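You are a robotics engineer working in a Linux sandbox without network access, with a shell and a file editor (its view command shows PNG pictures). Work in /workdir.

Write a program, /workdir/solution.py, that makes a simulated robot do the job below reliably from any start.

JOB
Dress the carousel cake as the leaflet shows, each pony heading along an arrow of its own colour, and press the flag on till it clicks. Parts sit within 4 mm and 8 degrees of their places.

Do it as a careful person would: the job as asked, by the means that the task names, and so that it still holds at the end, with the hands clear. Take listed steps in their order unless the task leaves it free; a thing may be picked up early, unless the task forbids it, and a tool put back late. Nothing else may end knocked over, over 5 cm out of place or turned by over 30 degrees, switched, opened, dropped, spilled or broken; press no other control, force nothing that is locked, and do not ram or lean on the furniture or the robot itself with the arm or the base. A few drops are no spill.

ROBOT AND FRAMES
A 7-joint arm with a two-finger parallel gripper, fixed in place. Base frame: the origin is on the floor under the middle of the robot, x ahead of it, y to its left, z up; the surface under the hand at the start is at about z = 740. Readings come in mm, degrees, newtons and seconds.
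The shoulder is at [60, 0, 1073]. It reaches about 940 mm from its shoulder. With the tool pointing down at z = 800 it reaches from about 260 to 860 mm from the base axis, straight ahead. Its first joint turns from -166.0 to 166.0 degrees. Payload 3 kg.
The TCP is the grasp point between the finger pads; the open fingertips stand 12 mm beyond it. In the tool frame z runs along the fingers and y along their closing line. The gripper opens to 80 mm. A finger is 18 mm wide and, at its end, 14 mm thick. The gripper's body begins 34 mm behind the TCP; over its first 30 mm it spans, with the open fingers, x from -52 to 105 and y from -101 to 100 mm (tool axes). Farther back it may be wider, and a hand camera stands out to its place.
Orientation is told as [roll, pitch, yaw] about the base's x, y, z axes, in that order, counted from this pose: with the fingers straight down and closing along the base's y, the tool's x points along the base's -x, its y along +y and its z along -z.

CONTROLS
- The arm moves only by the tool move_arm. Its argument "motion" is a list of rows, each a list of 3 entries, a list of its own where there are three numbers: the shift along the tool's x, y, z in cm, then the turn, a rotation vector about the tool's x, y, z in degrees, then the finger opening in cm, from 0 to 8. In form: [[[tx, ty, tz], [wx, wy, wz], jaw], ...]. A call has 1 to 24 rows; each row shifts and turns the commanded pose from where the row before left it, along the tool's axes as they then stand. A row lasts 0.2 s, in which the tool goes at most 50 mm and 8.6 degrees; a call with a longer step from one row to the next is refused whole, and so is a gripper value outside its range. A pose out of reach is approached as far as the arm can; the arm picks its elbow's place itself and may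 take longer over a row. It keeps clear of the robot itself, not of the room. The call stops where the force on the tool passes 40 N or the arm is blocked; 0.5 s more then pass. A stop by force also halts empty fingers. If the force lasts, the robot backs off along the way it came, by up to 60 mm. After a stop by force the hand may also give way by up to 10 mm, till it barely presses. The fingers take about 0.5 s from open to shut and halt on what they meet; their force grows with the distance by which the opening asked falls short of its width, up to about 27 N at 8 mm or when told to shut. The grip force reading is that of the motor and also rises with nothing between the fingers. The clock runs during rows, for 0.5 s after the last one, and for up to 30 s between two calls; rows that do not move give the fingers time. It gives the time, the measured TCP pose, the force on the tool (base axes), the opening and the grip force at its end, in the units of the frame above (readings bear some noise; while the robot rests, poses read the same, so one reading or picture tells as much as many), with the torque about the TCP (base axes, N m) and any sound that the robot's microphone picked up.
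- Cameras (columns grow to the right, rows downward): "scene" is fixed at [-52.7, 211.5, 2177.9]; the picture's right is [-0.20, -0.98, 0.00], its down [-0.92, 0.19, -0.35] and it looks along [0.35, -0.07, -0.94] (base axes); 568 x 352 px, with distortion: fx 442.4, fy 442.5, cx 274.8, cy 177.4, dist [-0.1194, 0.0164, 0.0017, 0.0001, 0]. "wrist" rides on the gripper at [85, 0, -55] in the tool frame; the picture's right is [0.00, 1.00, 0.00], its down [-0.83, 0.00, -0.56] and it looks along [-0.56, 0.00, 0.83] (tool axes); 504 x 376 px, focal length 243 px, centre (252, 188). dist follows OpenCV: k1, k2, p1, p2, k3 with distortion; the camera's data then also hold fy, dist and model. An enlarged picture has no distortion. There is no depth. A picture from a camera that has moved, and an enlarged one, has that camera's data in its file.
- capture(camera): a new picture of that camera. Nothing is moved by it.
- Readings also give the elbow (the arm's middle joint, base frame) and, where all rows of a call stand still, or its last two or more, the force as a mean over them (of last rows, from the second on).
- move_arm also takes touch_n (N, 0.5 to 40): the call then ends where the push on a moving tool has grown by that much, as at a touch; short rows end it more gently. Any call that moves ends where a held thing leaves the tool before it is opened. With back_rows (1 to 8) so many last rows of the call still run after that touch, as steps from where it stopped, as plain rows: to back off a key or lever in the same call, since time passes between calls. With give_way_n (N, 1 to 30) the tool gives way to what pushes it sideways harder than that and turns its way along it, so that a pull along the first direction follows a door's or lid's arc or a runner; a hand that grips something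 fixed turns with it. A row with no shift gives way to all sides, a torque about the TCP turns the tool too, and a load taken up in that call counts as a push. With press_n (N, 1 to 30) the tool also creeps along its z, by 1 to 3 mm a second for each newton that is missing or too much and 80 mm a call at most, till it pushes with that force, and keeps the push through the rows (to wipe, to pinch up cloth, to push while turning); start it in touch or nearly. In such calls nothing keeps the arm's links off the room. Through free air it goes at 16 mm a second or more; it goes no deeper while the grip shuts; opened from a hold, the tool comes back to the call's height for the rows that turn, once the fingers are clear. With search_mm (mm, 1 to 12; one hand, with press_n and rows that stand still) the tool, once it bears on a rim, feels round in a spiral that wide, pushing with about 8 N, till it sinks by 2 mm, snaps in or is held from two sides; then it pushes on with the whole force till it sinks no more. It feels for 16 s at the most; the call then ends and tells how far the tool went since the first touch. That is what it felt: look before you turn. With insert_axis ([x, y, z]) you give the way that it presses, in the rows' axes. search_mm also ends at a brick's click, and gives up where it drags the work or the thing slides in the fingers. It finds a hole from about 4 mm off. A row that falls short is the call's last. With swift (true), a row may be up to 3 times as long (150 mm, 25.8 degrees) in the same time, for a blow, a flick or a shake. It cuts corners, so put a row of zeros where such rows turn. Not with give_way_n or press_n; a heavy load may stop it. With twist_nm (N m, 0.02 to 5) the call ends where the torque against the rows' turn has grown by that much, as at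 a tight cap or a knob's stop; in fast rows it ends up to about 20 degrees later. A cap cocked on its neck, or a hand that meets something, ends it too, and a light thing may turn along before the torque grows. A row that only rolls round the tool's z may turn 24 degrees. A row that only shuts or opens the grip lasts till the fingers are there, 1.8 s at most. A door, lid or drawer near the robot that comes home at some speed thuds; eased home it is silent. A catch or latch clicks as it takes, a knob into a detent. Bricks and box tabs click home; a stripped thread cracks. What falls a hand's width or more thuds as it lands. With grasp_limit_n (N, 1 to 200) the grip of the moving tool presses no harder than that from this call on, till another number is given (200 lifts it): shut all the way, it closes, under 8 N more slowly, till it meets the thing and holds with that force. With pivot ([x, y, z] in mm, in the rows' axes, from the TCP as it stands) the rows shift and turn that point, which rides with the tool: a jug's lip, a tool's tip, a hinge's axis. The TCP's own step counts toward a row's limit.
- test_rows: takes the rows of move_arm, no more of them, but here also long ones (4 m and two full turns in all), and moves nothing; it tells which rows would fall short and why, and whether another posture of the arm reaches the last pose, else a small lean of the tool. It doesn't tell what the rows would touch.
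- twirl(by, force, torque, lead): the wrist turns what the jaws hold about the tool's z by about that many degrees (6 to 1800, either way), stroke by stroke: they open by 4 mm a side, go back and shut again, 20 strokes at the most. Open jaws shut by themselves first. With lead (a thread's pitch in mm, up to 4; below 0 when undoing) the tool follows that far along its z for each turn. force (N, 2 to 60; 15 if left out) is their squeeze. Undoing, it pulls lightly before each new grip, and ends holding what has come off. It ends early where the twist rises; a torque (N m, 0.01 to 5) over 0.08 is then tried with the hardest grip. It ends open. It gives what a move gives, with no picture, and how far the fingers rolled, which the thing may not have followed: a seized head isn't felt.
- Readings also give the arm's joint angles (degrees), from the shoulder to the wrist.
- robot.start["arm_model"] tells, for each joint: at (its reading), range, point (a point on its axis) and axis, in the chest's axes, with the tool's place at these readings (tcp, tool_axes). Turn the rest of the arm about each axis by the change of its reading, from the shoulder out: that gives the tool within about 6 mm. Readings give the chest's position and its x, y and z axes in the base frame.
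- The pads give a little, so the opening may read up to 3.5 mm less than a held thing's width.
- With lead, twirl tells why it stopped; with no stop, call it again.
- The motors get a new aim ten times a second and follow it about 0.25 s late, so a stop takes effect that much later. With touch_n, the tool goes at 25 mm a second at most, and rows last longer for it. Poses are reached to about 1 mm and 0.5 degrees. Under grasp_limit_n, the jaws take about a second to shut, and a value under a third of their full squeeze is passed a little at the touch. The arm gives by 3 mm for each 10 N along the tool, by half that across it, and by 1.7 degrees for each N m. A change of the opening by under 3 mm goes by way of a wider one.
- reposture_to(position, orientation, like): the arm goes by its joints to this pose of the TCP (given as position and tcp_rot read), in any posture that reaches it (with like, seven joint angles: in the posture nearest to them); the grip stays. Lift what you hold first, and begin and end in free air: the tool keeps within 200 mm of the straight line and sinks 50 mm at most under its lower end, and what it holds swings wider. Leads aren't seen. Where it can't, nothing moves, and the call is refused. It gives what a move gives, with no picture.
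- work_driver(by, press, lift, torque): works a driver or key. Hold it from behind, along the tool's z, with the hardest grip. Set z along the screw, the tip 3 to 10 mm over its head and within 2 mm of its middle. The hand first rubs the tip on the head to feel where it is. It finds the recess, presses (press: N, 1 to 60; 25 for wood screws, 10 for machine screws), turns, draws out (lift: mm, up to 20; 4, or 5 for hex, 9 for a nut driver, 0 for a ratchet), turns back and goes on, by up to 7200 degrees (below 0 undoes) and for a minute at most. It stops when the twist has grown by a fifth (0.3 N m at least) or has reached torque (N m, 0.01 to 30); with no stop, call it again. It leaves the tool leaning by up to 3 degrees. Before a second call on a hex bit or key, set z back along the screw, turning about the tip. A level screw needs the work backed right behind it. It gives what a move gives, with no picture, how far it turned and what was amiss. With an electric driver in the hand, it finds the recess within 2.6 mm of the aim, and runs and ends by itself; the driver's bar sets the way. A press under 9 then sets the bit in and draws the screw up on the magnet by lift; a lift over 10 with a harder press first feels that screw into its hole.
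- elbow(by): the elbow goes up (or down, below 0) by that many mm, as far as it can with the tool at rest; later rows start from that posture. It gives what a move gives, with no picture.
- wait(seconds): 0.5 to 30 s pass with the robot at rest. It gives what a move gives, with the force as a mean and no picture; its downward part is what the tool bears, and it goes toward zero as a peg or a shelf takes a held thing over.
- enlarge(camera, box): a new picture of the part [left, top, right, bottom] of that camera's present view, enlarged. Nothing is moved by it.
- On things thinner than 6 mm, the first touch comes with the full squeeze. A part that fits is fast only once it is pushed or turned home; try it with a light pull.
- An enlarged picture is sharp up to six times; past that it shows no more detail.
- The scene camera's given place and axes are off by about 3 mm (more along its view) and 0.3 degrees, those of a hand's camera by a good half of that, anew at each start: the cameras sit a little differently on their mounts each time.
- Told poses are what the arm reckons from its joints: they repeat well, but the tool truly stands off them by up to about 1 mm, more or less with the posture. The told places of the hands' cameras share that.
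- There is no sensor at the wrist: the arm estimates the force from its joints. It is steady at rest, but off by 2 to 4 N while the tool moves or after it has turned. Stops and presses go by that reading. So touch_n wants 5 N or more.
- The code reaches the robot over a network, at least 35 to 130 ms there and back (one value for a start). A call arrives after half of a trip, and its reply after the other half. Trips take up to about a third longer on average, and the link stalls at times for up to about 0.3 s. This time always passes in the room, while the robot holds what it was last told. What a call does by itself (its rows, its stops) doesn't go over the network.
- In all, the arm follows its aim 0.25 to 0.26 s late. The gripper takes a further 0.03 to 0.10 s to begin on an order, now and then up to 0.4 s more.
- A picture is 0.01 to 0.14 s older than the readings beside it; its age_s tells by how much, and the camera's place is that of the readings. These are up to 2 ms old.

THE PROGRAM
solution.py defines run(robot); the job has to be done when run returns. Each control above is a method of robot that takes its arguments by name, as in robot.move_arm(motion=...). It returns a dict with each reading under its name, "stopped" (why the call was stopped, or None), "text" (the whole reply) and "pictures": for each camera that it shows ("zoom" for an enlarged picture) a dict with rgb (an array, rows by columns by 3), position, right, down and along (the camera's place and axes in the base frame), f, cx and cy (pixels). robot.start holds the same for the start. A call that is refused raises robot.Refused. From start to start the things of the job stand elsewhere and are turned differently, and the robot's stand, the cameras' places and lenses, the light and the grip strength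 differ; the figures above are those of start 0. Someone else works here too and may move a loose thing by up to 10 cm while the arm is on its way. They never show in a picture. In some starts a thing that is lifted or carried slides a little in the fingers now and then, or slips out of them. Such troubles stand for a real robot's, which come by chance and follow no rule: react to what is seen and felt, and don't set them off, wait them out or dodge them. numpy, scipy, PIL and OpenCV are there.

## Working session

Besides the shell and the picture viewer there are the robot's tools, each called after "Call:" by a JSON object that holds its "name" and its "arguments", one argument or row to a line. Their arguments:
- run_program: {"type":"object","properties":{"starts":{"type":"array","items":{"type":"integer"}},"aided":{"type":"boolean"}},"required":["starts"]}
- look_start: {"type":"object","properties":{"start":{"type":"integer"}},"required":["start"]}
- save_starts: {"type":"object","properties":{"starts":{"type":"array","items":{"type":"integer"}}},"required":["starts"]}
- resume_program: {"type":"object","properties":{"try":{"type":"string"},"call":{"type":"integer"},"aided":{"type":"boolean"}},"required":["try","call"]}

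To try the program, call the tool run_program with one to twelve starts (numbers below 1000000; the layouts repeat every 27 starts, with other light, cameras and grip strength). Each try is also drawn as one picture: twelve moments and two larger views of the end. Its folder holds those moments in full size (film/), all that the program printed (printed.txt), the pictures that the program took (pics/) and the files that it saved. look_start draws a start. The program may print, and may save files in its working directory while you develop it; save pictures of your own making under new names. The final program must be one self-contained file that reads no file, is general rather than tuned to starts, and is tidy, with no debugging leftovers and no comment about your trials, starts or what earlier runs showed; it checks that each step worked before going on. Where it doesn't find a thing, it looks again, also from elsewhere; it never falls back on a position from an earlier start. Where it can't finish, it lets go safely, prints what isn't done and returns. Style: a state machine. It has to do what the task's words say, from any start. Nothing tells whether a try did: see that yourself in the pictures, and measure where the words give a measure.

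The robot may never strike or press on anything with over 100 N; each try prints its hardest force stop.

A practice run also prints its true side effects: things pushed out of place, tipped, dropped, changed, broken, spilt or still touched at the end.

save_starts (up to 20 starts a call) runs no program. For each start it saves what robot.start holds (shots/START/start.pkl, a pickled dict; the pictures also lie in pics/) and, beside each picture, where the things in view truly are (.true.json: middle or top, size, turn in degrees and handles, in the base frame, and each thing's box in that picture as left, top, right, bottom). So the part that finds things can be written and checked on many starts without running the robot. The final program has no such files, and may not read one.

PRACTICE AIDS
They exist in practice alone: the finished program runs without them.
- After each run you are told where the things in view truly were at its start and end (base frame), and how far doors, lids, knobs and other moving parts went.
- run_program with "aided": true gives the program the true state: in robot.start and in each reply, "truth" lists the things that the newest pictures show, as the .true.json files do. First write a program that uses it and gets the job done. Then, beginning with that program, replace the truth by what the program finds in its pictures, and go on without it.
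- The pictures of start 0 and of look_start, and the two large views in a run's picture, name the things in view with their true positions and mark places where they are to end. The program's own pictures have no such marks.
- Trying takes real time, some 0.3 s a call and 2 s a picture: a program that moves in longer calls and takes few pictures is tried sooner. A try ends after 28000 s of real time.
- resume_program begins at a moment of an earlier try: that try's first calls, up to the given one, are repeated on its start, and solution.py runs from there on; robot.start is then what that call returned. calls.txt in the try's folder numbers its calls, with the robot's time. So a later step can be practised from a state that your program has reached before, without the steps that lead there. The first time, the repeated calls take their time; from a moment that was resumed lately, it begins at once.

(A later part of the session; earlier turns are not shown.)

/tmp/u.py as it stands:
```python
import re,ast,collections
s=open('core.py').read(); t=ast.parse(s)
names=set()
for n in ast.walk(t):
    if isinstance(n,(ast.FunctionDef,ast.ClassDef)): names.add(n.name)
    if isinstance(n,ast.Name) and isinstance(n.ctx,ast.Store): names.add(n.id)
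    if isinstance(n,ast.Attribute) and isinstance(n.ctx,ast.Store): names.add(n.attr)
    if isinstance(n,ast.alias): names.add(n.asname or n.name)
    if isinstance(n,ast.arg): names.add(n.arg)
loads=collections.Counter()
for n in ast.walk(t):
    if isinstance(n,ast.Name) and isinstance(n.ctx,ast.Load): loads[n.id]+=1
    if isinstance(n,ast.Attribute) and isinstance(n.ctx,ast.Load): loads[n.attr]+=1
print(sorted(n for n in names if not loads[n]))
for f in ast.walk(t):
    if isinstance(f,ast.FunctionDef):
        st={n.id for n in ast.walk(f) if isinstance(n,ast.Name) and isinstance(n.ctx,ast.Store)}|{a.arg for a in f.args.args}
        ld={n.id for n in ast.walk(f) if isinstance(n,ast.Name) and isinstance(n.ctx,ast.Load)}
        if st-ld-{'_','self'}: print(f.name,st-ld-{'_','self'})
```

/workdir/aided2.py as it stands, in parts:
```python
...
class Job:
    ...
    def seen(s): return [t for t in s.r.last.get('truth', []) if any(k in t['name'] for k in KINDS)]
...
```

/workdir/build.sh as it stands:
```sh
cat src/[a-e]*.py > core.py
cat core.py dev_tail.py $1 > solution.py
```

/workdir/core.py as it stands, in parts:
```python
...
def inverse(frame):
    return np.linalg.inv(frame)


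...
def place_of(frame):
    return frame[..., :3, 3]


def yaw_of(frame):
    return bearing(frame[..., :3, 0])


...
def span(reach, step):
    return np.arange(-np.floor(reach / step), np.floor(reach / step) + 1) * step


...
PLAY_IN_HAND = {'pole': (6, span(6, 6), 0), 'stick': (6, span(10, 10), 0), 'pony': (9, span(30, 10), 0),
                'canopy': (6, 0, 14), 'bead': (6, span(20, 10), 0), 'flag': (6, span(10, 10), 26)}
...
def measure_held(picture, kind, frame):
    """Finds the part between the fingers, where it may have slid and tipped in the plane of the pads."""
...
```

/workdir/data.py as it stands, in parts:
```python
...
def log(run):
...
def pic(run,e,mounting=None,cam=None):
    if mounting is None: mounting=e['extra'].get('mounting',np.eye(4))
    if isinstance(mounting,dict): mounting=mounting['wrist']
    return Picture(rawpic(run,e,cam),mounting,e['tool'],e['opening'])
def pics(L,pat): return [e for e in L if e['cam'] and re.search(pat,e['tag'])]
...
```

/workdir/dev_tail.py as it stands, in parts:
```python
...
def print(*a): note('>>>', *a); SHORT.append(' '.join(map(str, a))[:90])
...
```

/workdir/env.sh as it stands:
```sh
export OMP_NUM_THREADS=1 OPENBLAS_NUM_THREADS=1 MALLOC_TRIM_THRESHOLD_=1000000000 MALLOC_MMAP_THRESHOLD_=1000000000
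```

View /tmp/a.png

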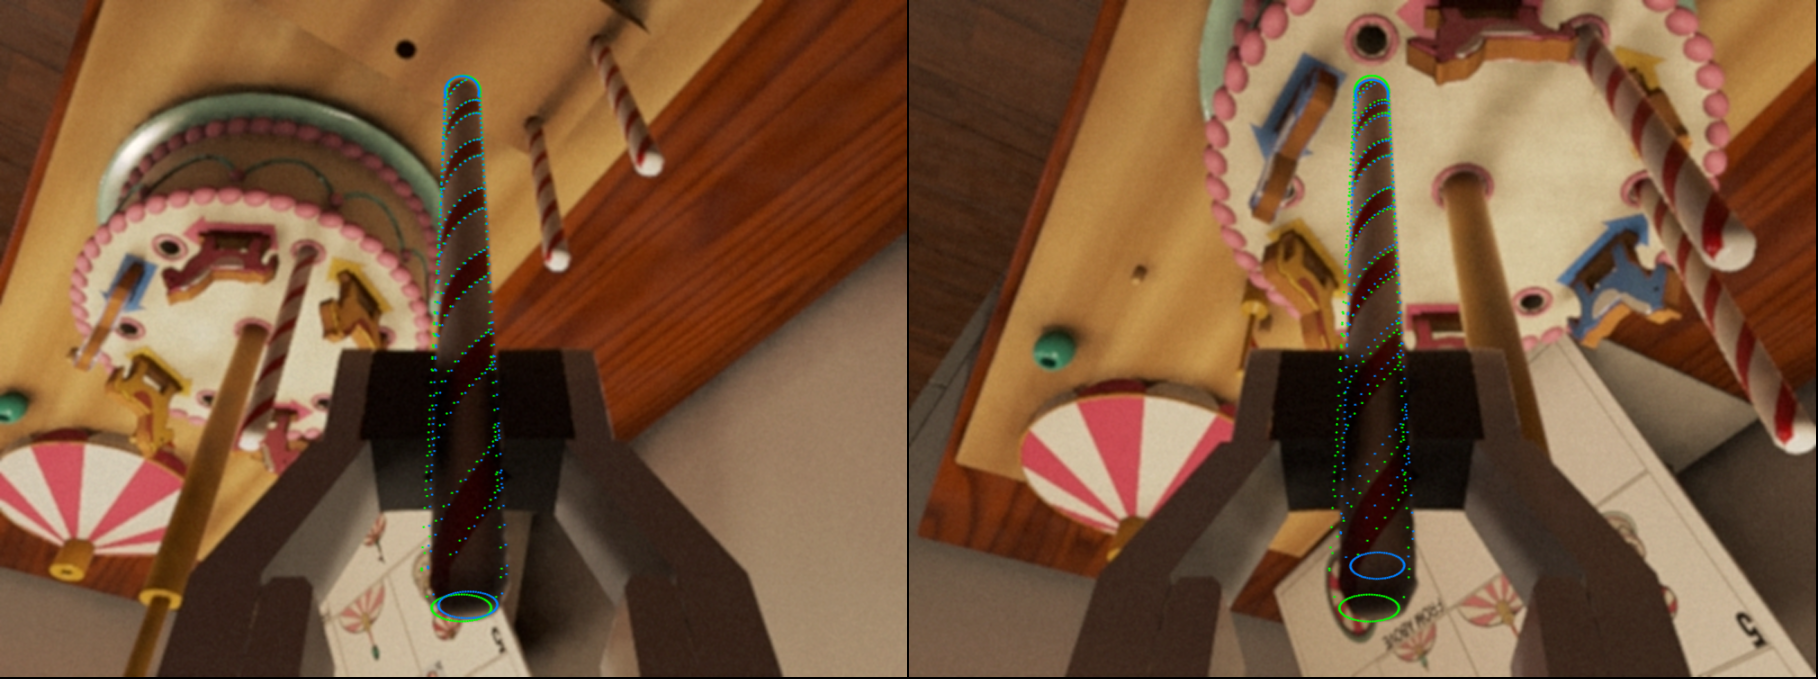

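```bash
cd /workdir; cat > vspin.py <<'E'
from data import *
import time,core
out=[]; t0=time.time()
for r in [f'runs/036_start{s}' for s in (181,36,164,72,141,154,58)]:
    L=log(r); seen=set()
    for e in pics(L,'stick.*:(LIFT|AIM)'):
        key=(e['tag'],e['extra']['held'].tobytes(),round(e['tool'][2,3]))
        if key in seen: continue
        seen.add(key)
        P=pic(r,e); f=e['tool']@e['extra']['held']; row=[]
        for spin in (0,16):
            core.PLAY_IN_HAND['stick']=(6,span(10,10),spin); t=time.time()
            s=measure_held(P,'stick',f); row.append((s.support,place_of(s.frame-f),yaw_of(inverse(f)@s.frame),time.time()-t))
        out.append((r,e['n'],e['tag'],row))
        if np.linalg.norm(row[0][1]-row[1][1])>1.5: print(r[5:],e['n'],e['tag'],[(round(a,2),b.round(1).tolist(),round(c)) for a,b,c,_ in row],flush=True)
        if time.time()-t0>1100: break
pickle.dump(out,open('/tmp/spin.pkl','wb'))
print(len(out),'mean support',[np.mean([o[3][i][0] for o in out]).round(3) for i in (0,1)],'time',[np.mean([o[3][i][3] for o in out]).round(1) for i in (0,1)],'spin',np.percentile([abs(o[3][1][2]) for o in out],[50,90,100]).round())
E
. ./env.sh; timeout 1500 python vspin.py
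```

```text
036_start181 413 stick 4:LIFT [(np.float64(0.47), [0.9, 0.1, -21.9], 0), (np.float64(0.48), [-0.3, 0.0, -18.6], 17)]
036_start181 416 stick 4:AIM [(np.float64(0.56), [0.4, -0.2, -0.7], 0), (np.float64(0.59), [0.6, -0.1, -3.0], 8)]
036_start181 437 stick 4:AIM [(np.float64(0.51), [4.5, -1.2, -6.8], 1), (np.float64(0.56), [1.7, -0.4, -0.7], 16)]
036_start181 482 stick 4:LIFT [(np.float64(0.44), [-0.6, 1.6, 0.1], 0), (np.float64(0.5), [1.2, 1.3, -0.8], 10)]
036_start36 386 stick 5:AIM [(np.float64(0.56), [0.3, 0.1, -0.9], 0), (np.float64(0.59), [0.6, 0.2, 1.1], 16)]
036_start36 453 stick 7:LIFT [(np.float64(0.59), [1.1, -0.8, -0.9], 0), (np.float64(0.56), [0.9, -0.8, 1.3], 16)]
036_start36 457 stick 7:AIM [(np.float64(0.6), [0.6, -0.9, -0.9], 0), (np.float64(0.56), [0.4, -0.7, 1.3], 16)]
036_start164 423 stick 3:AIM [(np.float64(0.64), [0.3, -1.1, -0.9], 0), (np.float64(0.65), [0.4, -1.2, 1.1], 14)]
Still running in the background as job /tmp/bash_jobs.1000/aca6e358a474 (pid 11630).
```

```bash
cd /workdir; tail -n +9 /tmp/bash_jobs.1000/aca6e358a474/stdout | sed 's/np.float64//g'
```

```text
036_start72 370 stick 3:AIM [((0.64), [0.1, 0.4, -0.9], 0), ((0.68), [0.2, 0.0, 1.0], 11)]
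036_start72 413 stick 4:LIFT [((0.62), [0.6, -0.1, -0.9], 0), ((0.64), [0.6, -0.1, 0.8], 14)]
036_start72 416 stick 4:AIM [((0.73), [0.4, -0.2, -0.8], 0), ((0.75), [0.3, -0.3, 0.8], 16)]
036_start72 439 stick 5:AIM [((0.62), [-0.0, -0.0, -0.2], 0), ((0.66), [-0.0, 0.1, 1.4], 14)]
036_start72 507 stick 7:LIFT [((0.56), [0.4, 0.2, -0.2], 0), ((0.58), [0.5, 0.2, 1.3], 12)]
036_start141 271 stick 2:LIFT [((0.63), [0.8, 0.7, 0.2], 0), ((0.64), [0.9, 1.1, 1.7], 16)]
036_start154 323 stick 2:LIFT [((0.67), [0.0, 0.6, -15.8], 1), ((0.59), [0.2, -0.2, -13.5], -10)]
036_start154 347 stick 2:AIM [((0.54), [1.5, -0.1, -0.9], 0), ((0.57), [0.9, -0.4, 1.3], 12)]
036_start58 242 stick 2:LIFT [((0.61), [0.7, 0.2, -17.3], 0), ((0.61), [0.9, 0.2, -19.0], 3)]
105 mean support [(0.633), (0.638)] time [(2.5), (8.2)] spin [ 3. 14. 17.]
```

```bash
cd /workdir; . ./env.sh; sh build.sh; cp core.py solution.py; cp core.py cand_037.py; python /tmp/u.py; awk 'length>120' solution.py; python -m pyflakes solution.py 2>/dev/null; grep -n "open(\|pickle\|truth\|note(" solution.py; md5sum solution.py; wc -l solution.py
```

```text
['_', '__init__', 'calibrate', 'carry', 'choose', 'find_cake', 'grasp', 'insert', 'put_back', 'recover', 'sight_tip', 'straighten', 'survey', 'verify', 'withdraw']
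edges {'eye'}
fdeaf33243658446e3a07f25abf8f3c2  solution.py
2177 solution.py
```

Call:
{"name": "run_program", "arguments": {
  "starts": [175,176,177,178,179,180,182,183,184,185,186,187]
}}

```text
start 175: the program ran to its end; ended at 810 s after 454 calls; force stops 0; side effects: none; picture: runs/037_start175/film.png
truly, at the start (base frame, mm): iced cake middle [273.0, 376.0, 791.0], turned -45.0 degrees; pink pony biscuit middle [-59.0, 588.0, 782.0], turned -45.0 degrees; blue pony biscuit middle [59.0, 583.0, 782.0], turned -45.0 degrees; yellow pony biscuit middle [53.0, 701.0, 782.0], turned 135.0 degrees; pink pony biscuit middle [115.0, 639.0, 782.0], turned 135.0 degrees; blue pony biscuit middle [-3.0, 644.0, 782.0], turned -45.0 degrees; yellow pony biscuit middle [2.0, 526.0, 782.0], turned -45.0 degrees; candy stick middle [54.0, 475.0, 819.0], turned -45.0 degrees; candy stick middle [110.0, 531.0, 819.0], turned -45.0 degrees; candy stick middle [167.0, 588.0, 819.0], turned -45.0 degrees; candy stick middle [93.0, 436.0, 819.0], turned -45.0 degrees; candy stick middle [149.0, 492.0, 819.0], turned -45.0 degrees; candy stick middle [206.0, 549.0, 819.0], turned -45.0 degrees; centre pole middle [464.0, 309.0, 863.0], turned -45.0 degrees; striped canopy middle [494.0, 77.0, 788.0], turned 160.0 degrees; wooden bead middle [425.0, 239.0, 762.0], turned -98.0 degrees
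truly, at the end (base frame, mm): iced cake middle [273.0, 376.0, 791.0], turned -45.0 degrees; pink pony biscuit middle [206.0, 394.0, 846.0], turned -105.0 degrees; blue pony biscuit middle [224.0, 327.0, 846.0], turned -45.0 degrees; yellow pony biscuit middle [291.0, 308.0, 846.0], turned 15.0 degrees; candy stick middle [255.0, 309.0, 871.0], turned -77.0 degrees; candy stick middle [206.0, 358.0, 871.0], turned -77.0 degrees; striped canopy middle [273.0, 377.0, 958.0], turned -165.0 degrees; wooden bead middle [273.0, 377.0, 1004.0], turned -113.0 degrees; pennant flag middle [284.0, 366.0, 1049.0], turned -45.0 degrees
The carousel is dressed and the flag has clicked.

start 176: the program ran to its end; ended at 776 s after 451 calls; force stops 0; side effects: none; picture: runs/037_start176/film.png
truly, at the start (base frame, mm): iced cake middle [565.0, 75.0, 791.0], turned -90.0 degrees; pink pony biscuit middle [480.0, 460.0, 782.0], turned -90.0 degrees; blue pony biscuit middle [560.0, 373.0, 782.0], turned -90.0 degrees; yellow pony biscuit middle [640.0, 460.0, 782.0], turned 90.0 degrees; pink pony biscuit middle [640.0, 373.0, 782.0], turned 90.0 degrees; blue pony biscuit middle [560.0, 460.0, 782.0], turned -90.0 degrees; yellow pony biscuit middle [480.0, 373.0, 782.0], turned -90.0 degrees; candy stick middle [480.0, 300.0, 819.0], turned -90.0 degrees; candy stick middle [560.0, 300.0, 819.0], turned -90.0 degrees; candy stick middle [640.0, 300.0, 819.0], turned -90.0 degrees; candy stick middle [480.0, 245.0, 819.0], turned -90.0 degrees; candy stick middle [560.0, 245.0, 819.0], turned -90.0 degrees; candy stick middle [640.0, 245.0, 819.0], turned -90.0 degrees; centre pole middle [652.0, -107.0, 863.0], turned -90.0 degrees; striped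 canopy middle [528.0, -329.0, 788.0], turned -120.0 degrees; wooden bead middle [573.0, -81.0, 762.0], turned -109.0 degrees
truly, at the end (base frame, mm): iced cake middle [565.0, 75.0, 791.0], turned -90.0 degrees; pink pony biscuit middle [530.0, 136.0, 846.0], turned -150.0 degrees; blue pony biscuit middle [495.0, 75.0, 846.0], turned -90.0 degrees; yellow pony biscuit middle [601.0, 136.0, 846.0], turned 150.0 degrees; yellow pony biscuit middle [530.0, 14.0, 846.0], turned -30.0 degrees; candy stick middle [565.0, 145.0, 871.0], turned -91.0 degrees; candy stick middle [505.0, 40.0, 871.0], turned -121.0 degrees; candy stick middle [505.0, 110.0, 871.0], turned -122.0 degrees; striped canopy middle [565.0, 74.0, 958.0], turned -90.0 degrees; wooden bead middle [565.0, 75.0, 1004.0], turned -113.0 degrees; pennant flag middle [565.0, 60.0, 1049.0], turned -90.0 degrees
The carousel is dressed and the flag has clicked.

start 177: the program ran to its end; ended at 782 s after 458 calls; force stops 0; side effects: none; picture: runs/037_start177/film.png
truly, at the start (base frame, mm): iced cake middle [276.0, 452.0, 791.0], turned -45.0 degrees; pink pony biscuit middle [-56.0, 665.0, 782.0], turned -45.0 degrees; blue pony biscuit middle [62.0, 660.0, 782.0], turned -45.0 degrees; yellow pony biscuit middle [57.0, 778.0, 782.0], turned 135.0 degrees; pink pony biscuit middle [118.0, 716.0, 782.0], turned 135.0 degrees; blue pony biscuit middle [0.0, 721.0, 782.0], turned -45.0 degrees; yellow pony biscuit middle [5.0, 603.0, 782.0], turned -45.0 degrees; candy stick middle [57.0, 552.0, 819.0], turned -45.0 degrees; candy stick middle [113.0, 608.0, 819.0], turned -45.0 degrees; candy stick middle [170.0, 665.0, 819.0], turned -45.0 degrees; candy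 stick middle [96.0, 513.0, 819.0], turned -45.0 degrees; candy stick middle [152.0, 569.0, 819.0], turned -45.0 degrees; candy stick middle [209.0, 626.0, 819.0], turned -45.0 degrees; centre pole middle [466.0, 385.0, 863.0], turned -45.0 degrees; striped canopy middle [561.0, 199.0, 788.0], turned 138.0 degrees; wooden bead middle [388.0, 356.0, 762.0], turned 170.0 degrees
truly, at the end (base frame, mm): iced cake middle [276.0, 453.0, 791.0], turned -45.0 degrees; pink pony biscuit middle [208.0, 470.0, 846.0], turned -105.0 degrees; blue pony biscuit middle [227.0, 404.0, 846.0], turned -45.0 degrees; yellow pony biscuit middle [294.0, 385.0, 846.0], turned 15.0 degrees; candy stick middle [208.0, 434.0, 871.0], turned -78.0 degrees; candy stick middle [258.0, 385.0, 871.0], turned -76.0 degrees; striped canopy middle [276.0, 453.0, 958.0], turned -165.0 degrees; wooden bead middle [277.0, 453.0, 1004.0], turned -161.0 degrees; pennant flag middle [287.0, 442.0, 1049.0], turned -45.0 degrees
The carousel is dressed and the flag has clicked.

start 178: the program ran to its end; ended at 713 s after 423 calls; force stops 0; side effects: none; picture: runs/037_start178/film.png
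truly, at the start (base frame, mm): iced cake middle [318.0, 337.0, 791.0], turned -45.0 degrees; pink pony biscuit middle [-15.0, 548.0, 782.0], turned -45.0 degrees; blue pony biscuit middle [103.0, 544.0, 782.0], turned -45.0 degrees; yellow pony biscuit middle [97.0, 662.0, 782.0], turned 135.0 degrees; pink pony biscuit middle [159.0, 600.0, 782.0], turned 135.0 degrees; blue pony biscuit middle [41.0, 605.0, 782.0], turned -45.0 degrees; yellow pony biscuit middle [46.0, 487.0, 782.0], turned -45.0 degrees; candy stick middle [98.0, 435.0, 819.0], turned -45.0 degrees; candy stick middle [154.0, 492.0, 819.0], turned -45.0 degrees; candy stick middle [211.0, 549.0, 819.0], turned -45.0 degrees; candy stick middle [137.0, 397.0, 819.0], turned -45.0 degrees; candy stick middle [194.0, 453.0, 819.0], turned -45.0 degrees; candy stick middle [250.0, 510.0, 819.0], turned -45.0 degrees; centre pole middle [508.0, 271.0, 863.0], turned -45.0 degrees; striped canopy middle [590.0, 74.0, 788.0], turned 77.0 degrees; wooden bead middle [371.0, 522.0, 750.0], turned -15.0 degrees
truly, at the end (base frame, mm): iced cake middle [318.0, 337.0, 791.0], turned -45.0 degrees; pink pony biscuit middle [250.0, 355.0, 846.0], turned -105.0 degrees; blue pony biscuit middle [268.0, 288.0, 846.0], turned -45.0 degrees; yellow pony biscuit middle [336.0, 269.0, 846.0], turned 15.0 degrees; pink pony biscuit middle [385.0, 320.0, 846.0], turned 75.0 degrees; blue pony biscuit middle [367.0, 386.0, 846.0], turned 135.0 degrees; candy stick middle [385.0, 355.0, 871.0], turned -48.0 degrees; candy stick middle [367.0, 288.0, 871.0], turned -49.0 degrees; candy stick middle [300.0, 270.0, 871.0], turned -80.0 degrees; candy stick middle [250.0, 319.0, 871.0], turned -48.0 degrees;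 centre pole middle [318.0, 337.0, 915.0], turned -30.0 degrees; striped canopy middle [318.0, 337.0, 958.0], turned 135.0 degrees; wooden bead middle [318.0, 337.0, 1004.0], turned -36.0 degrees; pennant flag middle [329.0, 327.0, 1049.0], turned -45.0 degrees
The carousel is dressed and the flag has clicked.

start 179: the program ran to its end; ended at 735 s after 421 calls; force stops 0; side effects: none; picture: runs/037_start179/film.png
truly, at the start (base frame, mm): iced cake middle [276.0, 382.0, 791.0], turned -45.0 degrees; pink pony biscuit middle [-57.0, 594.0, 782.0], turned -45.0 degrees; blue pony biscuit middle [62.0, 589.0, 782.0], turned -45.0 degrees; yellow pony biscuit middle [57.0, 707.0, 782.0], turned 135.0 degrees; pink pony biscuit middle [118.0, 646.0, 782.0], turned 135.0 degrees; blue pony biscuit middle [0.0, 651.0, 782.0], turned -45.0 degrees; yellow pony biscuit middle [5.0, 532.0, 782.0], turned -45.0 degrees; candy stick middle [57.0, 481.0, 819.0], turned -45.0 degrees; candy stick middle [113.0, 537.0, 819.0], turned -45.0 degrees; candy stick middle [170.0, 594.0, 819.0], turned -45.0 degrees; candy stick middle [96.0, 442.0, 819.0], turned -45.0 degrees; candy stick middle [152.0, 499.0, 819.0], turned -45.0 degrees; candy stick middle [209.0, 555.0, 819.0], turned -45.0 degrees; centre pole middle [466.0, 315.0, 863.0], turned -45.0 degrees; striped canopy middle [530.0, 170.0, 788.0], turned -45.0 degrees; wooden bead middle [327.0, 129.0, 762.0], turned -54.0 degrees
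truly, at the end (base frame, mm): iced cake middle [276.0, 382.0, 791.0], turned -45.0 degrees; pink pony biscuit middle [208.0, 401.0, 846.0], turned -105.0 degrees; blue pony biscuit middle [226.0, 333.0, 846.0], turned -45.0 degrees; yellow pony biscuit middle [293.0, 315.0, 846.0], turned 15.0 degrees; candy stick middle [208.0, 364.0, 871.0], turned -49.0 degrees; candy stick middle [258.0, 314.0, 871.0], turned -107.0 degrees; striped canopy middle [275.0, 382.0, 958.0], turned -45.0 degrees; wooden bead middle [275.0, 383.0, 1004.0], turned -43.0 degrees; pennant flag middle [286.0, 372.0, 1049.0], turned -45.0 degrees
The carousel is dressed and the flag has clicked.

start 180: the program ran to its end; ended at 854 s after 493 calls; force stops 0; side effects: none; picture: runs/037_start180/film.png
truly, at the start (base frame, mm): iced cake middle [276.0, 523.0, 791.0], turned -45.0 degrees; pink pony biscuit middle [-56.0, 735.0, 782.0], turned -45.0 degrees; blue pony biscuit middle [62.0, 730.0, 782.0], turned -45.0 degrees; yellow pony biscuit middle [57.0, 849.0, 782.0], turned 135.0 degrees; pink pony biscuit middle [118.0, 787.0, 782.0], turned 135.0 degrees; blue pony biscuit middle [0.0, 792.0, 782.0], turned -45.0 degrees; yellow pony biscuit middle [5.0, 674.0, 782.0], turned -45.0 degrees; candy stick middle [57.0, 622.0, 819.0], turned -45.0 degrees; candy stick middle [113.0, 679.0, 819.0], turned -45.0 degrees; candy stick middle [170.0, 735.0, 819.0], turned -45.0 degrees; candy stick middle [96.0, 583.0, 819.0], turned -45.0 degrees; candy stick middle [152.0, 640.0, 819.0], turned -45.0 degrees; candy stick middle [209.0, 696.0, 819.0], turned -45.0 degrees; centre pole middle [466.0, 456.0, 863.0], turned -45.0 degrees; striped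 canopy middle [530.0, 311.0, 788.0], turned -45.0 degrees; wooden bead middle [347.0, 298.0, 762.0], turned 33.0 degrees
truly, at the end (base frame, mm): iced cake middle [276.0, 523.0, 791.0], turned -45.0 degrees; pink pony biscuit middle [208.0, 542.0, 846.0], turned -105.0 degrees; blue pony biscuit middle [226.0, 473.0, 846.0], turned -45.0 degrees; yellow pony biscuit middle [293.0, 456.0, 846.0], turned 15.0 degrees; candy stick middle [258.0, 456.0, 871.0], turned -47.0 degrees; candy stick middle [209.0, 505.0, 871.0], turned -19.0 degrees; striped canopy middle [276.0, 523.0, 958.0], turned -45.0 degrees; wooden bead middle [276.0, 523.0, 1004.0], turned 79.0 degrees; pennant flag middle [287.0, 513.0, 1049.0], turned -45.0 degrees
The pink pony stopped 10 mm short of its seat.
The carousel is dressed and the flag has clicked.

start 182: the program ran to its end; ended at 765 s after 460 calls; force stops 0; side effects: none; picture: runs/037_start182/film.png
truly, at the start (base frame, mm): iced cake middle [415.0, 175.0, 791.0], turned -90.0 degrees; pink pony biscuit middle [330.0, 560.0, 782.0], turned -90.0 degrees; blue pony biscuit middle [410.0, 473.0, 782.0], turned -90.0 degrees; yellow pony biscuit middle [490.0, 560.0, 782.0], turned 90.0 degrees; pink pony biscuit middle [490.0, 473.0, 782.0], turned 90.0 degrees; blue pony biscuit middle [410.0, 560.0, 782.0], turned -90.0 degrees; yellow pony biscuit middle [330.0, 473.0, 782.0], turned -90.0 degrees; candy stick middle [330.0, 400.0, 819.0], turned -90.0 degrees; candy stick middle [410.0, 400.0, 819.0], turned -90.0 degrees; candy stick middle [490.0, 400.0, 819.0], turned -90.0 degrees; candy stick middle [330.0, 345.0, 819.0], turned -90.0 degrees; candy stick middle [410.0,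 345.0, 819.0], turned -90.0 degrees; candy stick middle [490.0, 345.0, 819.0], turned -90.0 degrees; centre pole middle [502.0, -7.0, 863.0], turned -90.0 degrees; striped canopy middle [455.0, -181.0, 788.0], turned 176.0 degrees; wooden bead middle [581.0, 154.0, 750.0], turned -64.0 degrees
truly, at the end (base frame, mm): iced cake middle [415.0, 175.0, 791.0], turned -90.0 degrees; pink pony biscuit middle [380.0, 235.0, 846.0], turned -150.0 degrees; blue pony biscuit middle [345.0, 174.0, 846.0], turned -90.0 degrees; yellow pony biscuit middle [380.0, 115.0, 846.0], turned -30.0 degrees; pink pony biscuit middle [449.0, 114.0, 846.0], turned 30.0 degrees; candy stick middle [355.0, 210.0, 871.0], turned -91.0 degrees; candy stick middle [355.0, 140.0, 871.0], turned -91.0 degrees; candy stick middle [415.0, 105.0, 871.0], turned -121.0 degrees; striped canopy middle [415.0, 175.0, 958.0], turned -90.0 degrees; wooden bead middle [416.0, 174.0, 1004.0], turned -80.0 degrees; pennant flag middle [415.0, 160.0, 1049.0], turned -90.0 degrees
The carousel is dressed and the flag has clicked.

start 183: the program ran to its end; ended at 763 s after 430 calls; force stops 0; side effects: none; picture: runs/037_start183/film.png
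truly, at the start (base frame, mm): iced cake middle [347.0, 452.0, 791.0], turned -45.0 degrees; pink pony biscuit middle [14.0, 665.0, 782.0], turned -45.0 degrees; blue pony biscuit middle [132.0, 660.0, 782.0], turned -45.0 degrees; yellow pony biscuit middle [127.0, 778.0, 782.0], turned 135.0 degrees; pink pony biscuit middle [189.0, 716.0, 782.0], turned 135.0 degrees; blue pony biscuit middle [71.0, 721.0, 782.0], turned -45.0 degrees; yellow pony biscuit middle [76.0, 603.0, 782.0], turned -45.0 degrees; candy stick middle [127.0, 552.0, 819.0], turned -45.0 degrees; candy stick middle [184.0, 608.0, 819.0], turned -45.0 degrees; candy stick middle [241.0, 665.0, 819.0], turned -45.0 degrees; candy stick middle [166.0, 513.0, 819.0], turned -45.0 degrees; candy stick middle [223.0, 569.0, 819.0], turned -45.0 degrees; candy stick middle [279.0, 626.0, 819.0], turned -45.0 degrees; centre pole middle [537.0, 385.0, 863.0], turned -45.0 degrees; striped canopy middle [636.0, 164.0, 788.0], turned -165.0 degrees; wooden bead middle [477.0, 351.0, 762.0], turned -2.0 degrees
truly, at the end (base frame, mm): iced cake middle [347.0, 452.0, 791.0], turned -45.0 degrees; pink pony biscuit middle [280.0, 471.0, 846.0], turned -105.0 degrees; blue pony biscuit middle [297.0, 403.0, 846.0], turned -45.0 degrees; yellow pony biscuit middle [364.0, 385.0, 846.0], turned 15.0 degrees; candy stick middle [278.0, 434.0, 871.0], turned -46.0 degrees; candy stick middle [329.0, 385.0, 871.0], turned -77.0 degrees; striped canopy middle [346.0, 453.0, 958.0], turned -106.0 degrees; wooden bead middle [347.0, 452.0, 1004.0], turned 55.0 degrees; pennant flag middle [357.0, 442.0, 1049.0], turned -45.0 degrees
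The carousel is dressed and the flag has clicked.

start 184: the program ran to its end; ended at 719 s after 427 calls; force stops 0; side effects: none; picture: runs/037_start184/film.png
truly, at the start (base frame, mm): iced cake middle [515.0, 175.0, 791.0], turned -90.0 degrees; pink pony biscuit middle [430.0, 560.0, 782.0], turned -90.0 degrees; blue pony biscuit middle [510.0, 473.0, 782.0], turned -90.0 degrees; yellow pony biscuit middle [590.0, 560.0, 782.0], turned 90.0 degrees; pink pony biscuit middle [590.0, 473.0, 782.0], turned 90.0 degrees; blue pony biscuit middle [510.0, 560.0, 782.0], turned -90.0 degrees; yellow pony biscuit middle [430.0, 473.0, 782.0], turned -90.0 degrees; candy stick middle [430.0, 400.0, 819.0], turned -90.0 degrees; candy stick middle [510.0, 400.0, 819.0], turned -90.0 degrees; candy stick middle [590.0, 400.0, 819.0], turned -90.0 degrees; candy stick middle [430.0, 345.0, 819.0], turned -90.0 degrees; candy stick middle [510.0, 345.0, 819.0], turned -90.0 degrees; candy stick middle [590.0, 345.0, 819.0], turned -90.0 degrees; centre pole middle [602.0, -7.0, 863.0], turned -90.0 degrees; striped canopy middle [545.0, -155.0, 788.0], turned -90.0 degrees; wooden bead middle [392.0, -85.0, 762.0], turned 86.0 degrees
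truly, at the end (base frame, mm): iced cake middle [515.0, 175.0, 791.0], turned -90.0 degrees; pink pony biscuit middle [480.0, 235.0, 846.0], turned -150.0 degrees; pink pony biscuit middle [550.0, 114.0, 846.0], turned 30.0 degrees; blue pony biscuit middle [444.0, 175.0, 846.0], turned -90.0 degrees; yellow pony biscuit middle [480.0, 114.0, 846.0], turned -30.0 degrees; candy stick middle [454.0, 210.0, 871.0], turned -123.0 degrees; candy stick middle [454.0, 140.0, 871.0], turned -93.0 degrees; candy stick middle [515.0, 105.0, 871.0], turned -93.0 degrees; striped canopy middle [514.0, 175.0, 958.0], turned -30.0 degrees; wooden bead middle [515.0, 174.0, 1004.0], turned 84.0 degrees; pennant flag middle [515.0, 160.0, 1049.0], turned -90.0 degrees
The carousel is dressed and the flag has clicked.

start 185: the program ran to its end; ended at 1011 s after 611 calls; force stops 0; side effects: none; picture: runs/037_start185/film.png
truly, at the start (base frame, mm): iced cake middle [382.0, 488.0, 791.0], turned -45.0 degrees; pink pony biscuit middle [49.0, 700.0, 782.0], turned -45.0 degrees; blue pony biscuit middle [168.0, 695.0, 782.0], turned -45.0 degrees; yellow pony biscuit middle [163.0, 813.0, 782.0], turned 135.0 degrees; pink pony biscuit middle [224.0, 752.0, 782.0], turned 135.0 degrees; blue pony biscuit middle [106.0, 757.0, 782.0], turned -45.0 degrees; yellow pony biscuit middle [111.0, 639.0, 782.0], turned -45.0 degrees; candy stick middle [163.0, 587.0, 819.0], turned -45.0 degrees; candy stick middle [219.0, 643.0, 819.0], turned -45.0 degrees; candy stick middle [276.0, 700.0, 819.0], turned -45.0 degrees; candy stick middle [202.0, 548.0, 819.0], turned -45.0 degrees; candy stick middle [258.0, 605.0, 819.0], turned -45.0 degrees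; candy stick middle [315.0, 661.0, 819.0], turned -45.0 degrees; centre pole middle [572.0, 421.0, 863.0], turned -45.0 degrees; striped canopy middle [672.0, 205.0, 788.0], turned -147.0 degrees; wooden bead middle [453.0, 320.0, 762.0], turned 137.0 degrees
truly, at the end (base frame, mm): iced cake middle [382.0, 488.0, 791.0], turned -45.0 degrees; pink pony biscuit middle [314.0, 507.0, 846.0], turned -105.0 degrees; blue pony biscuit middle [332.0, 438.0, 846.0], turned -45.0 degrees; yellow pony biscuit middle [400.0, 421.0, 846.0], turned 15.0 degrees; candy stick middle [364.0, 421.0, 871.0], turned -106.0 degrees; candy stick middle [314.0, 470.0, 871.0], turned -76.0 degrees; striped canopy middle [382.0, 488.0, 958.0], turned -105.0 degrees; wooden bead middle [382.0, 487.0, 1004.0], turned 123.0 degrees; pennant flag middle [392.0, 477.0, 1049.0], turned -45.0 degrees
AIM, yellow pony: the cake is not where it was seen
AIM, yellow pony: the cake is not where it was seen
AIM, yellow pony: the cake is not where it was seen
The carousel is dressed and the flag has clicked.

start 186: the program ran to its end; ended at 834 s after 475 calls; force stops 0; side effects: none; picture: runs/037_start186/film.png
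truly, at the start (base frame, mm): iced cake middle [347.0, 523.0, 791.0], turned -45.0 degrees; pink pony biscuit middle [14.0, 735.0, 782.0], turned -45.0 degrees; blue pony biscuit middle [132.0, 730.0, 782.0], turned -45.0 degrees; yellow pony biscuit middle [127.0, 849.0, 782.0], turned 135.0 degrees; pink pony biscuit middle [189.0, 787.0, 782.0], turned 135.0 degrees; blue pony biscuit middle [71.0, 792.0, 782.0], turned -45.0 degrees; yellow pony biscuit middle [76.0, 674.0, 782.0], turned -45.0 degrees; candy stick middle [127.0, 622.0, 819.0], turned -45.0 degrees; candy stick middle [184.0, 679.0, 819.0], turned -45.0 degrees; candy stick middle [241.0, 735.0, 819.0], turned -45.0 degrees; candy stick middle [166.0, 583.0, 819.0], turned -45.0 degrees; candy stick middle [223.0, 640.0, 819.0], turned -45.0 degrees; candy stick middle [279.0, 696.0, 819.0], turned -45.0 degrees; centre pole middle [537.0, 456.0, 863.0], turned -45.0 degrees; striped canopy middle [601.0, 311.0, 788.0], turned -45.0 degrees; wooden bead middle [443.0, 353.0, 762.0], turned -96.0 degrees
truly, at the end (base frame, mm): iced cake middle [347.0, 523.0, 791.0], turned -45.0 degrees; pink pony biscuit middle [414.0, 505.0, 846.0], turned 75.0 degrees; pink pony biscuit middle [280.0, 541.0, 846.0], turned -105.0 degrees; blue pony biscuit middle [297.0, 473.0, 846.0], turned -45.0 degrees; yellow pony biscuit middle [365.0, 455.0, 846.0], turned 15.0 degrees; candy stick middle [414.0, 542.0, 871.0], turned -46.0 degrees; candy stick middle [396.0, 473.0, 871.0], turned -75.0 degrees; candy stick middle [328.0, 456.0, 871.0], turned -46.0 degrees; candy stick middle [279.0, 504.0, 871.0], turned -46.0 degrees; centre pole middle [346.0, 523.0, 915.0], turned -30.0 degrees; striped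 canopy middle [346.0, 522.0, 958.0], turned 15.0 degrees; wooden bead middle [346.0, 523.0, 1004.0], turned -54.0 degrees; pennant flag middle [357.0, 512.0, 1049.0], turned -45.0 degrees
The carousel is dressed and the flag has clicked.

start 187: the program ran to its end; ended at 929 s after 538 calls; force stops 0; side effects: none; picture: runs/037_start187/film.png
truly, at the start (base frame, mm): iced cake middle [415.0, 125.0, 791.0], turned -90.0 degrees; pink pony biscuit middle [330.0, 510.0, 782.0], turned -90.0 degrees; blue pony biscuit middle [410.0, 423.0, 782.0], turned -90.0 degrees; yellow pony biscuit middle [490.0, 510.0, 782.0], turned 90.0 degrees; pink pony biscuit middle [490.0, 423.0, 782.0], turned 90.0 degrees; blue pony biscuit middle [410.0, 510.0, 782.0], turned -90.0 degrees; yellow pony biscuit middle [330.0, 423.0, 782.0], turned -90.0 degrees; candy stick middle [330.0, 350.0, 819.0], turned -90.0 degrees; candy stick middle [410.0, 350.0, 819.0], turned -90.0 degrees; candy stick middle [490.0, 350.0, 819.0], turned -90.0 degrees; candy stick middle [330.0, 295.0, 819.0], turned -90.0 degrees; candy stick middle [410.0, 295.0, 819.0], turned -90.0 degrees; candy stick middle [490.0, 295.0, 819.0], turned -90.0 degrees; centre pole middle [502.0, -57.0, 863.0], turned -90.0 degrees; striped canopy middle [421.0, -259.0, 788.0], turned -2.0 degrees; wooden bead middle [415.0, -27.0, 762.0], turned -7.0 degrees
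truly, at the end (base frame, mm): iced cake middle [415.0, 125.0, 791.0], turned -90.0 degrees; pink pony biscuit middle [380.0, 186.0, 846.0], turned -150.0 degrees; blue pony biscuit middle [346.0, 126.0, 846.0], turned -90.0 degrees; yellow pony biscuit middle [380.0, 65.0, 846.0], turned -30.0 degrees; pink pony biscuit middle [450.0, 64.0, 846.0], turned 30.0 degrees; candy stick middle [355.0, 91.0, 871.0], turned -121.0 degrees; candy stick middle [415.0, 55.0, 871.0], turned -151.0 degrees; candy stick middle [355.0, 160.0, 871.0], turned -121.0 degrees; candy stick middle [476.0, 90.0, 871.0], turned -92.0 degrees; striped canopy middle [415.0, 126.0, 958.0], turned 90.0 degrees; wooden bead middle [415.0, 126.0, 1004.0], turned 69.0 degrees; pennant flag middle [416.0, 110.0, 1049.0], turned -87.0 degrees
CARRY, bead: the part has tipped too far in the fingers
The carousel is dressed and the flag has clicked.
```

```bash
cd /workdir; md5sum solution.py cand_037.py; ls runs | tail -15; cat runs/037_start185/printed.txt | head -50; ls runs/037_start185 runs/037_start185/pics | head -150
```

```text
fdeaf33243658446e3a07f25abf8f3c2  solution.py
fdeaf33243658446e3a07f25abf8f3c2  cand_037.py
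036_start58
036_start72
036_start73
037_start175
037_start176
037_start177
037_start178
037_start179
037_start180
037_start182
037_start183
037_start184
037_start185
037_start186
037_start187
AIM, yellow pony: the cake is not where it was seen
AIM, yellow pony: the cake is not where it was seen
AIM, yellow pony: the cake is not where it was seen
The carousel is dressed and the flag has clicked.
runs/037_start185:
calls.txt
film
film.png
pics
printed.txt
solution.py

runs/037_start185/pics:
000_scene.json
000_scene.png
000_wrist.json
000_wrist.png
001_wrist.json
001_wrist.png
005_wrist.json
005_wrist.png
006_zoom.json
006_zoom.png
010_zoom.json
010_zoom.png
011_wrist.json
011_wrist.png
015_zoom.json
015_zoom.png
016_wrist.json
016_wrist.png
020_zoom.json
020_zoom.png
021_wrist.json
021_wrist.png
025_wrist.json
025_wrist.png
026_zoom.json
026_zoom.png
028_wrist.json
028_wrist.png
029_zoom.json
029_zoom.png
031_wrist.json
031_wrist.png
032_zoom.json
032_zoom.png
035_wrist.json
035_wrist.png
036_zoom.json
036_zoom.png
039_wrist.json
039_wrist.png
040_zoom.json
040_zoom.png
045_wrist.json
045_wrist.png
048_zoom.json
048_zoom.png
055_zoom.json
055_zoom.png
059_zoom.json
059_zoom.png
060_zoom.json
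060_zoom.png
068_zoom.json
068_zoom.png
077_zoom.json
077_zoom.png
084_zoom.json
084_zoom.png
090_zoom.json
090_zoom.png
091_zoom.json
091_zoom.png
098_zoom.json
098_zoom.png
107_zoom.json
107_zoom.png
113_zoom.json
113_zoom.png
118_zoom.json
118_zoom.png
119_zoom.json
119_zoom.png
126_zoom.json
126_zoom.png
132_zoom.json
132_zoom.png
138_zoom.json
138_zoom.png
146_zoom.json
146_zoom.png
147_zoom.json
147_zoom.png
154_zoom.json
154_zoom.png
155_zoom.json
155_zoom.png
162_zoom.json
162_zoom.png
169_wrist.json
169_wrist.png
170_zoom.json
170_zoom.png
173_zoom.json
173_zoom.png
174_wrist.json
174_wrist.png
177_zoom.json
177_zoom.png
178_wrist.json
178_wrist.png
181_zoom.json
181_zoom.png
182_wrist.json
182_wrist.png
189_zoom.json
189_zoom.png
195_zoom.json
195_zoom.png
203_zoom.json
203_zoom.png
204_zoom.json
204_zoom.png
211_zoom.json
211_zoom.png
212_zoom.json
212_zoom.png
219_zoom.json
219_zoom.png
225_wrist.json
225_wrist.png
226_zoom.json
226_zoom.png
229_zoom.json
229_zoom.png
230_wrist.json
230_wrist.png
234_zoom.json
234_zoom.png
235_wrist.json
235_wrist.png
238_zoom.json
238_zoom.png
239_wrist.json
239_wrist.png
245_zoom.json
245_zoom.png
252_zoom.json
252_zoom.png
259_zoom.json
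259_zoom.png
260_zoom.json
```

```bash
cd /workdir; wc -l src/*; cat c163.py
```

```text
   148 src/a_geometry.py
   378 src/b_planning.py
   134 src/c_arm.py
   158 src/d1_pictures.py
   169 src/d2_models.py
   145 src/d3_fitting.py
   105 src/d4_measuring.py
   163 src/d5_finding.py
   207 src/e1_transfers.py
   127 src/e2_kit.py
   443 src/e3_job.py
  2177 total
from data import *
import vis
r='runs/032_start163'
def load(run,n,cam,M):
    f=f'{run}/pics/{n:03d}_{cam}'; d=json.load(open(f+'.json')); d['rgb']=cv2.imread(f+'.png')[:,:,::-1].copy()
    axes=np.column_stack([d['right'],d['down'],d['along']]); told=pose(d['position'],Rotation.from_matrix(axes).as_matrix())
    on=pose((85,0,-55),Rotation.from_matrix(np.column_stack([(0,1,0),(-.83,0,-.56),(-.56,0,.83)])).as_matrix())
    return Picture(d,M,told@inverse(on),80)
if __name__=='__main__':
  M=np.eye(4)
  spots = np.array(list(itertools.product(range(-100, 800, 4), range(-700, 750, 4), [TABLE_Z + BOARD_THICKNESS])))
  for w,z,cs in ((6,8,(11,16,21)),(25,26,(30,35,39)),(44,45,(49,53,58)),(63,64,(67,72,77))):
    spot=candidates([load(r,w,'wrist',M)],'cake',spots,NOTHING,3)[0]
    p=load(r,z,'zoom',M); s=examine([p],'cake',spot,NOTHING)
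    cake=facing_away([p],shifted(s.frame,UP*(spot[2]-s.frame[2,3])))
    ps=[load(r,c,'zoom',M) for c in cs]
    c2=calibrated(ps,cake)
    print(spot,round(s.support,2),place_of(s.frame).round(1),round(yaw_of(cake),1),'->',place_of(c2).round(1),round(yaw_of(c2),1),'M',place_of(M).round(2),rotation_vector(M[:3,:3]).round(2),
      round(fitted(ps,'cake',c2,np.zeros(6),reaches=()).support,3),[round(fitted([q],'cake',c2,np.zeros(6),reaches=()).support,2) for q in ps],[round(fitted([q],'cake',c2,(3,3,3,1,1,1)).support,2) for q in ps])
    if w==6: sheet([vis.show(q,'cake',[c2],2) for q in ps],2,'pics/s.png',0.8)
```

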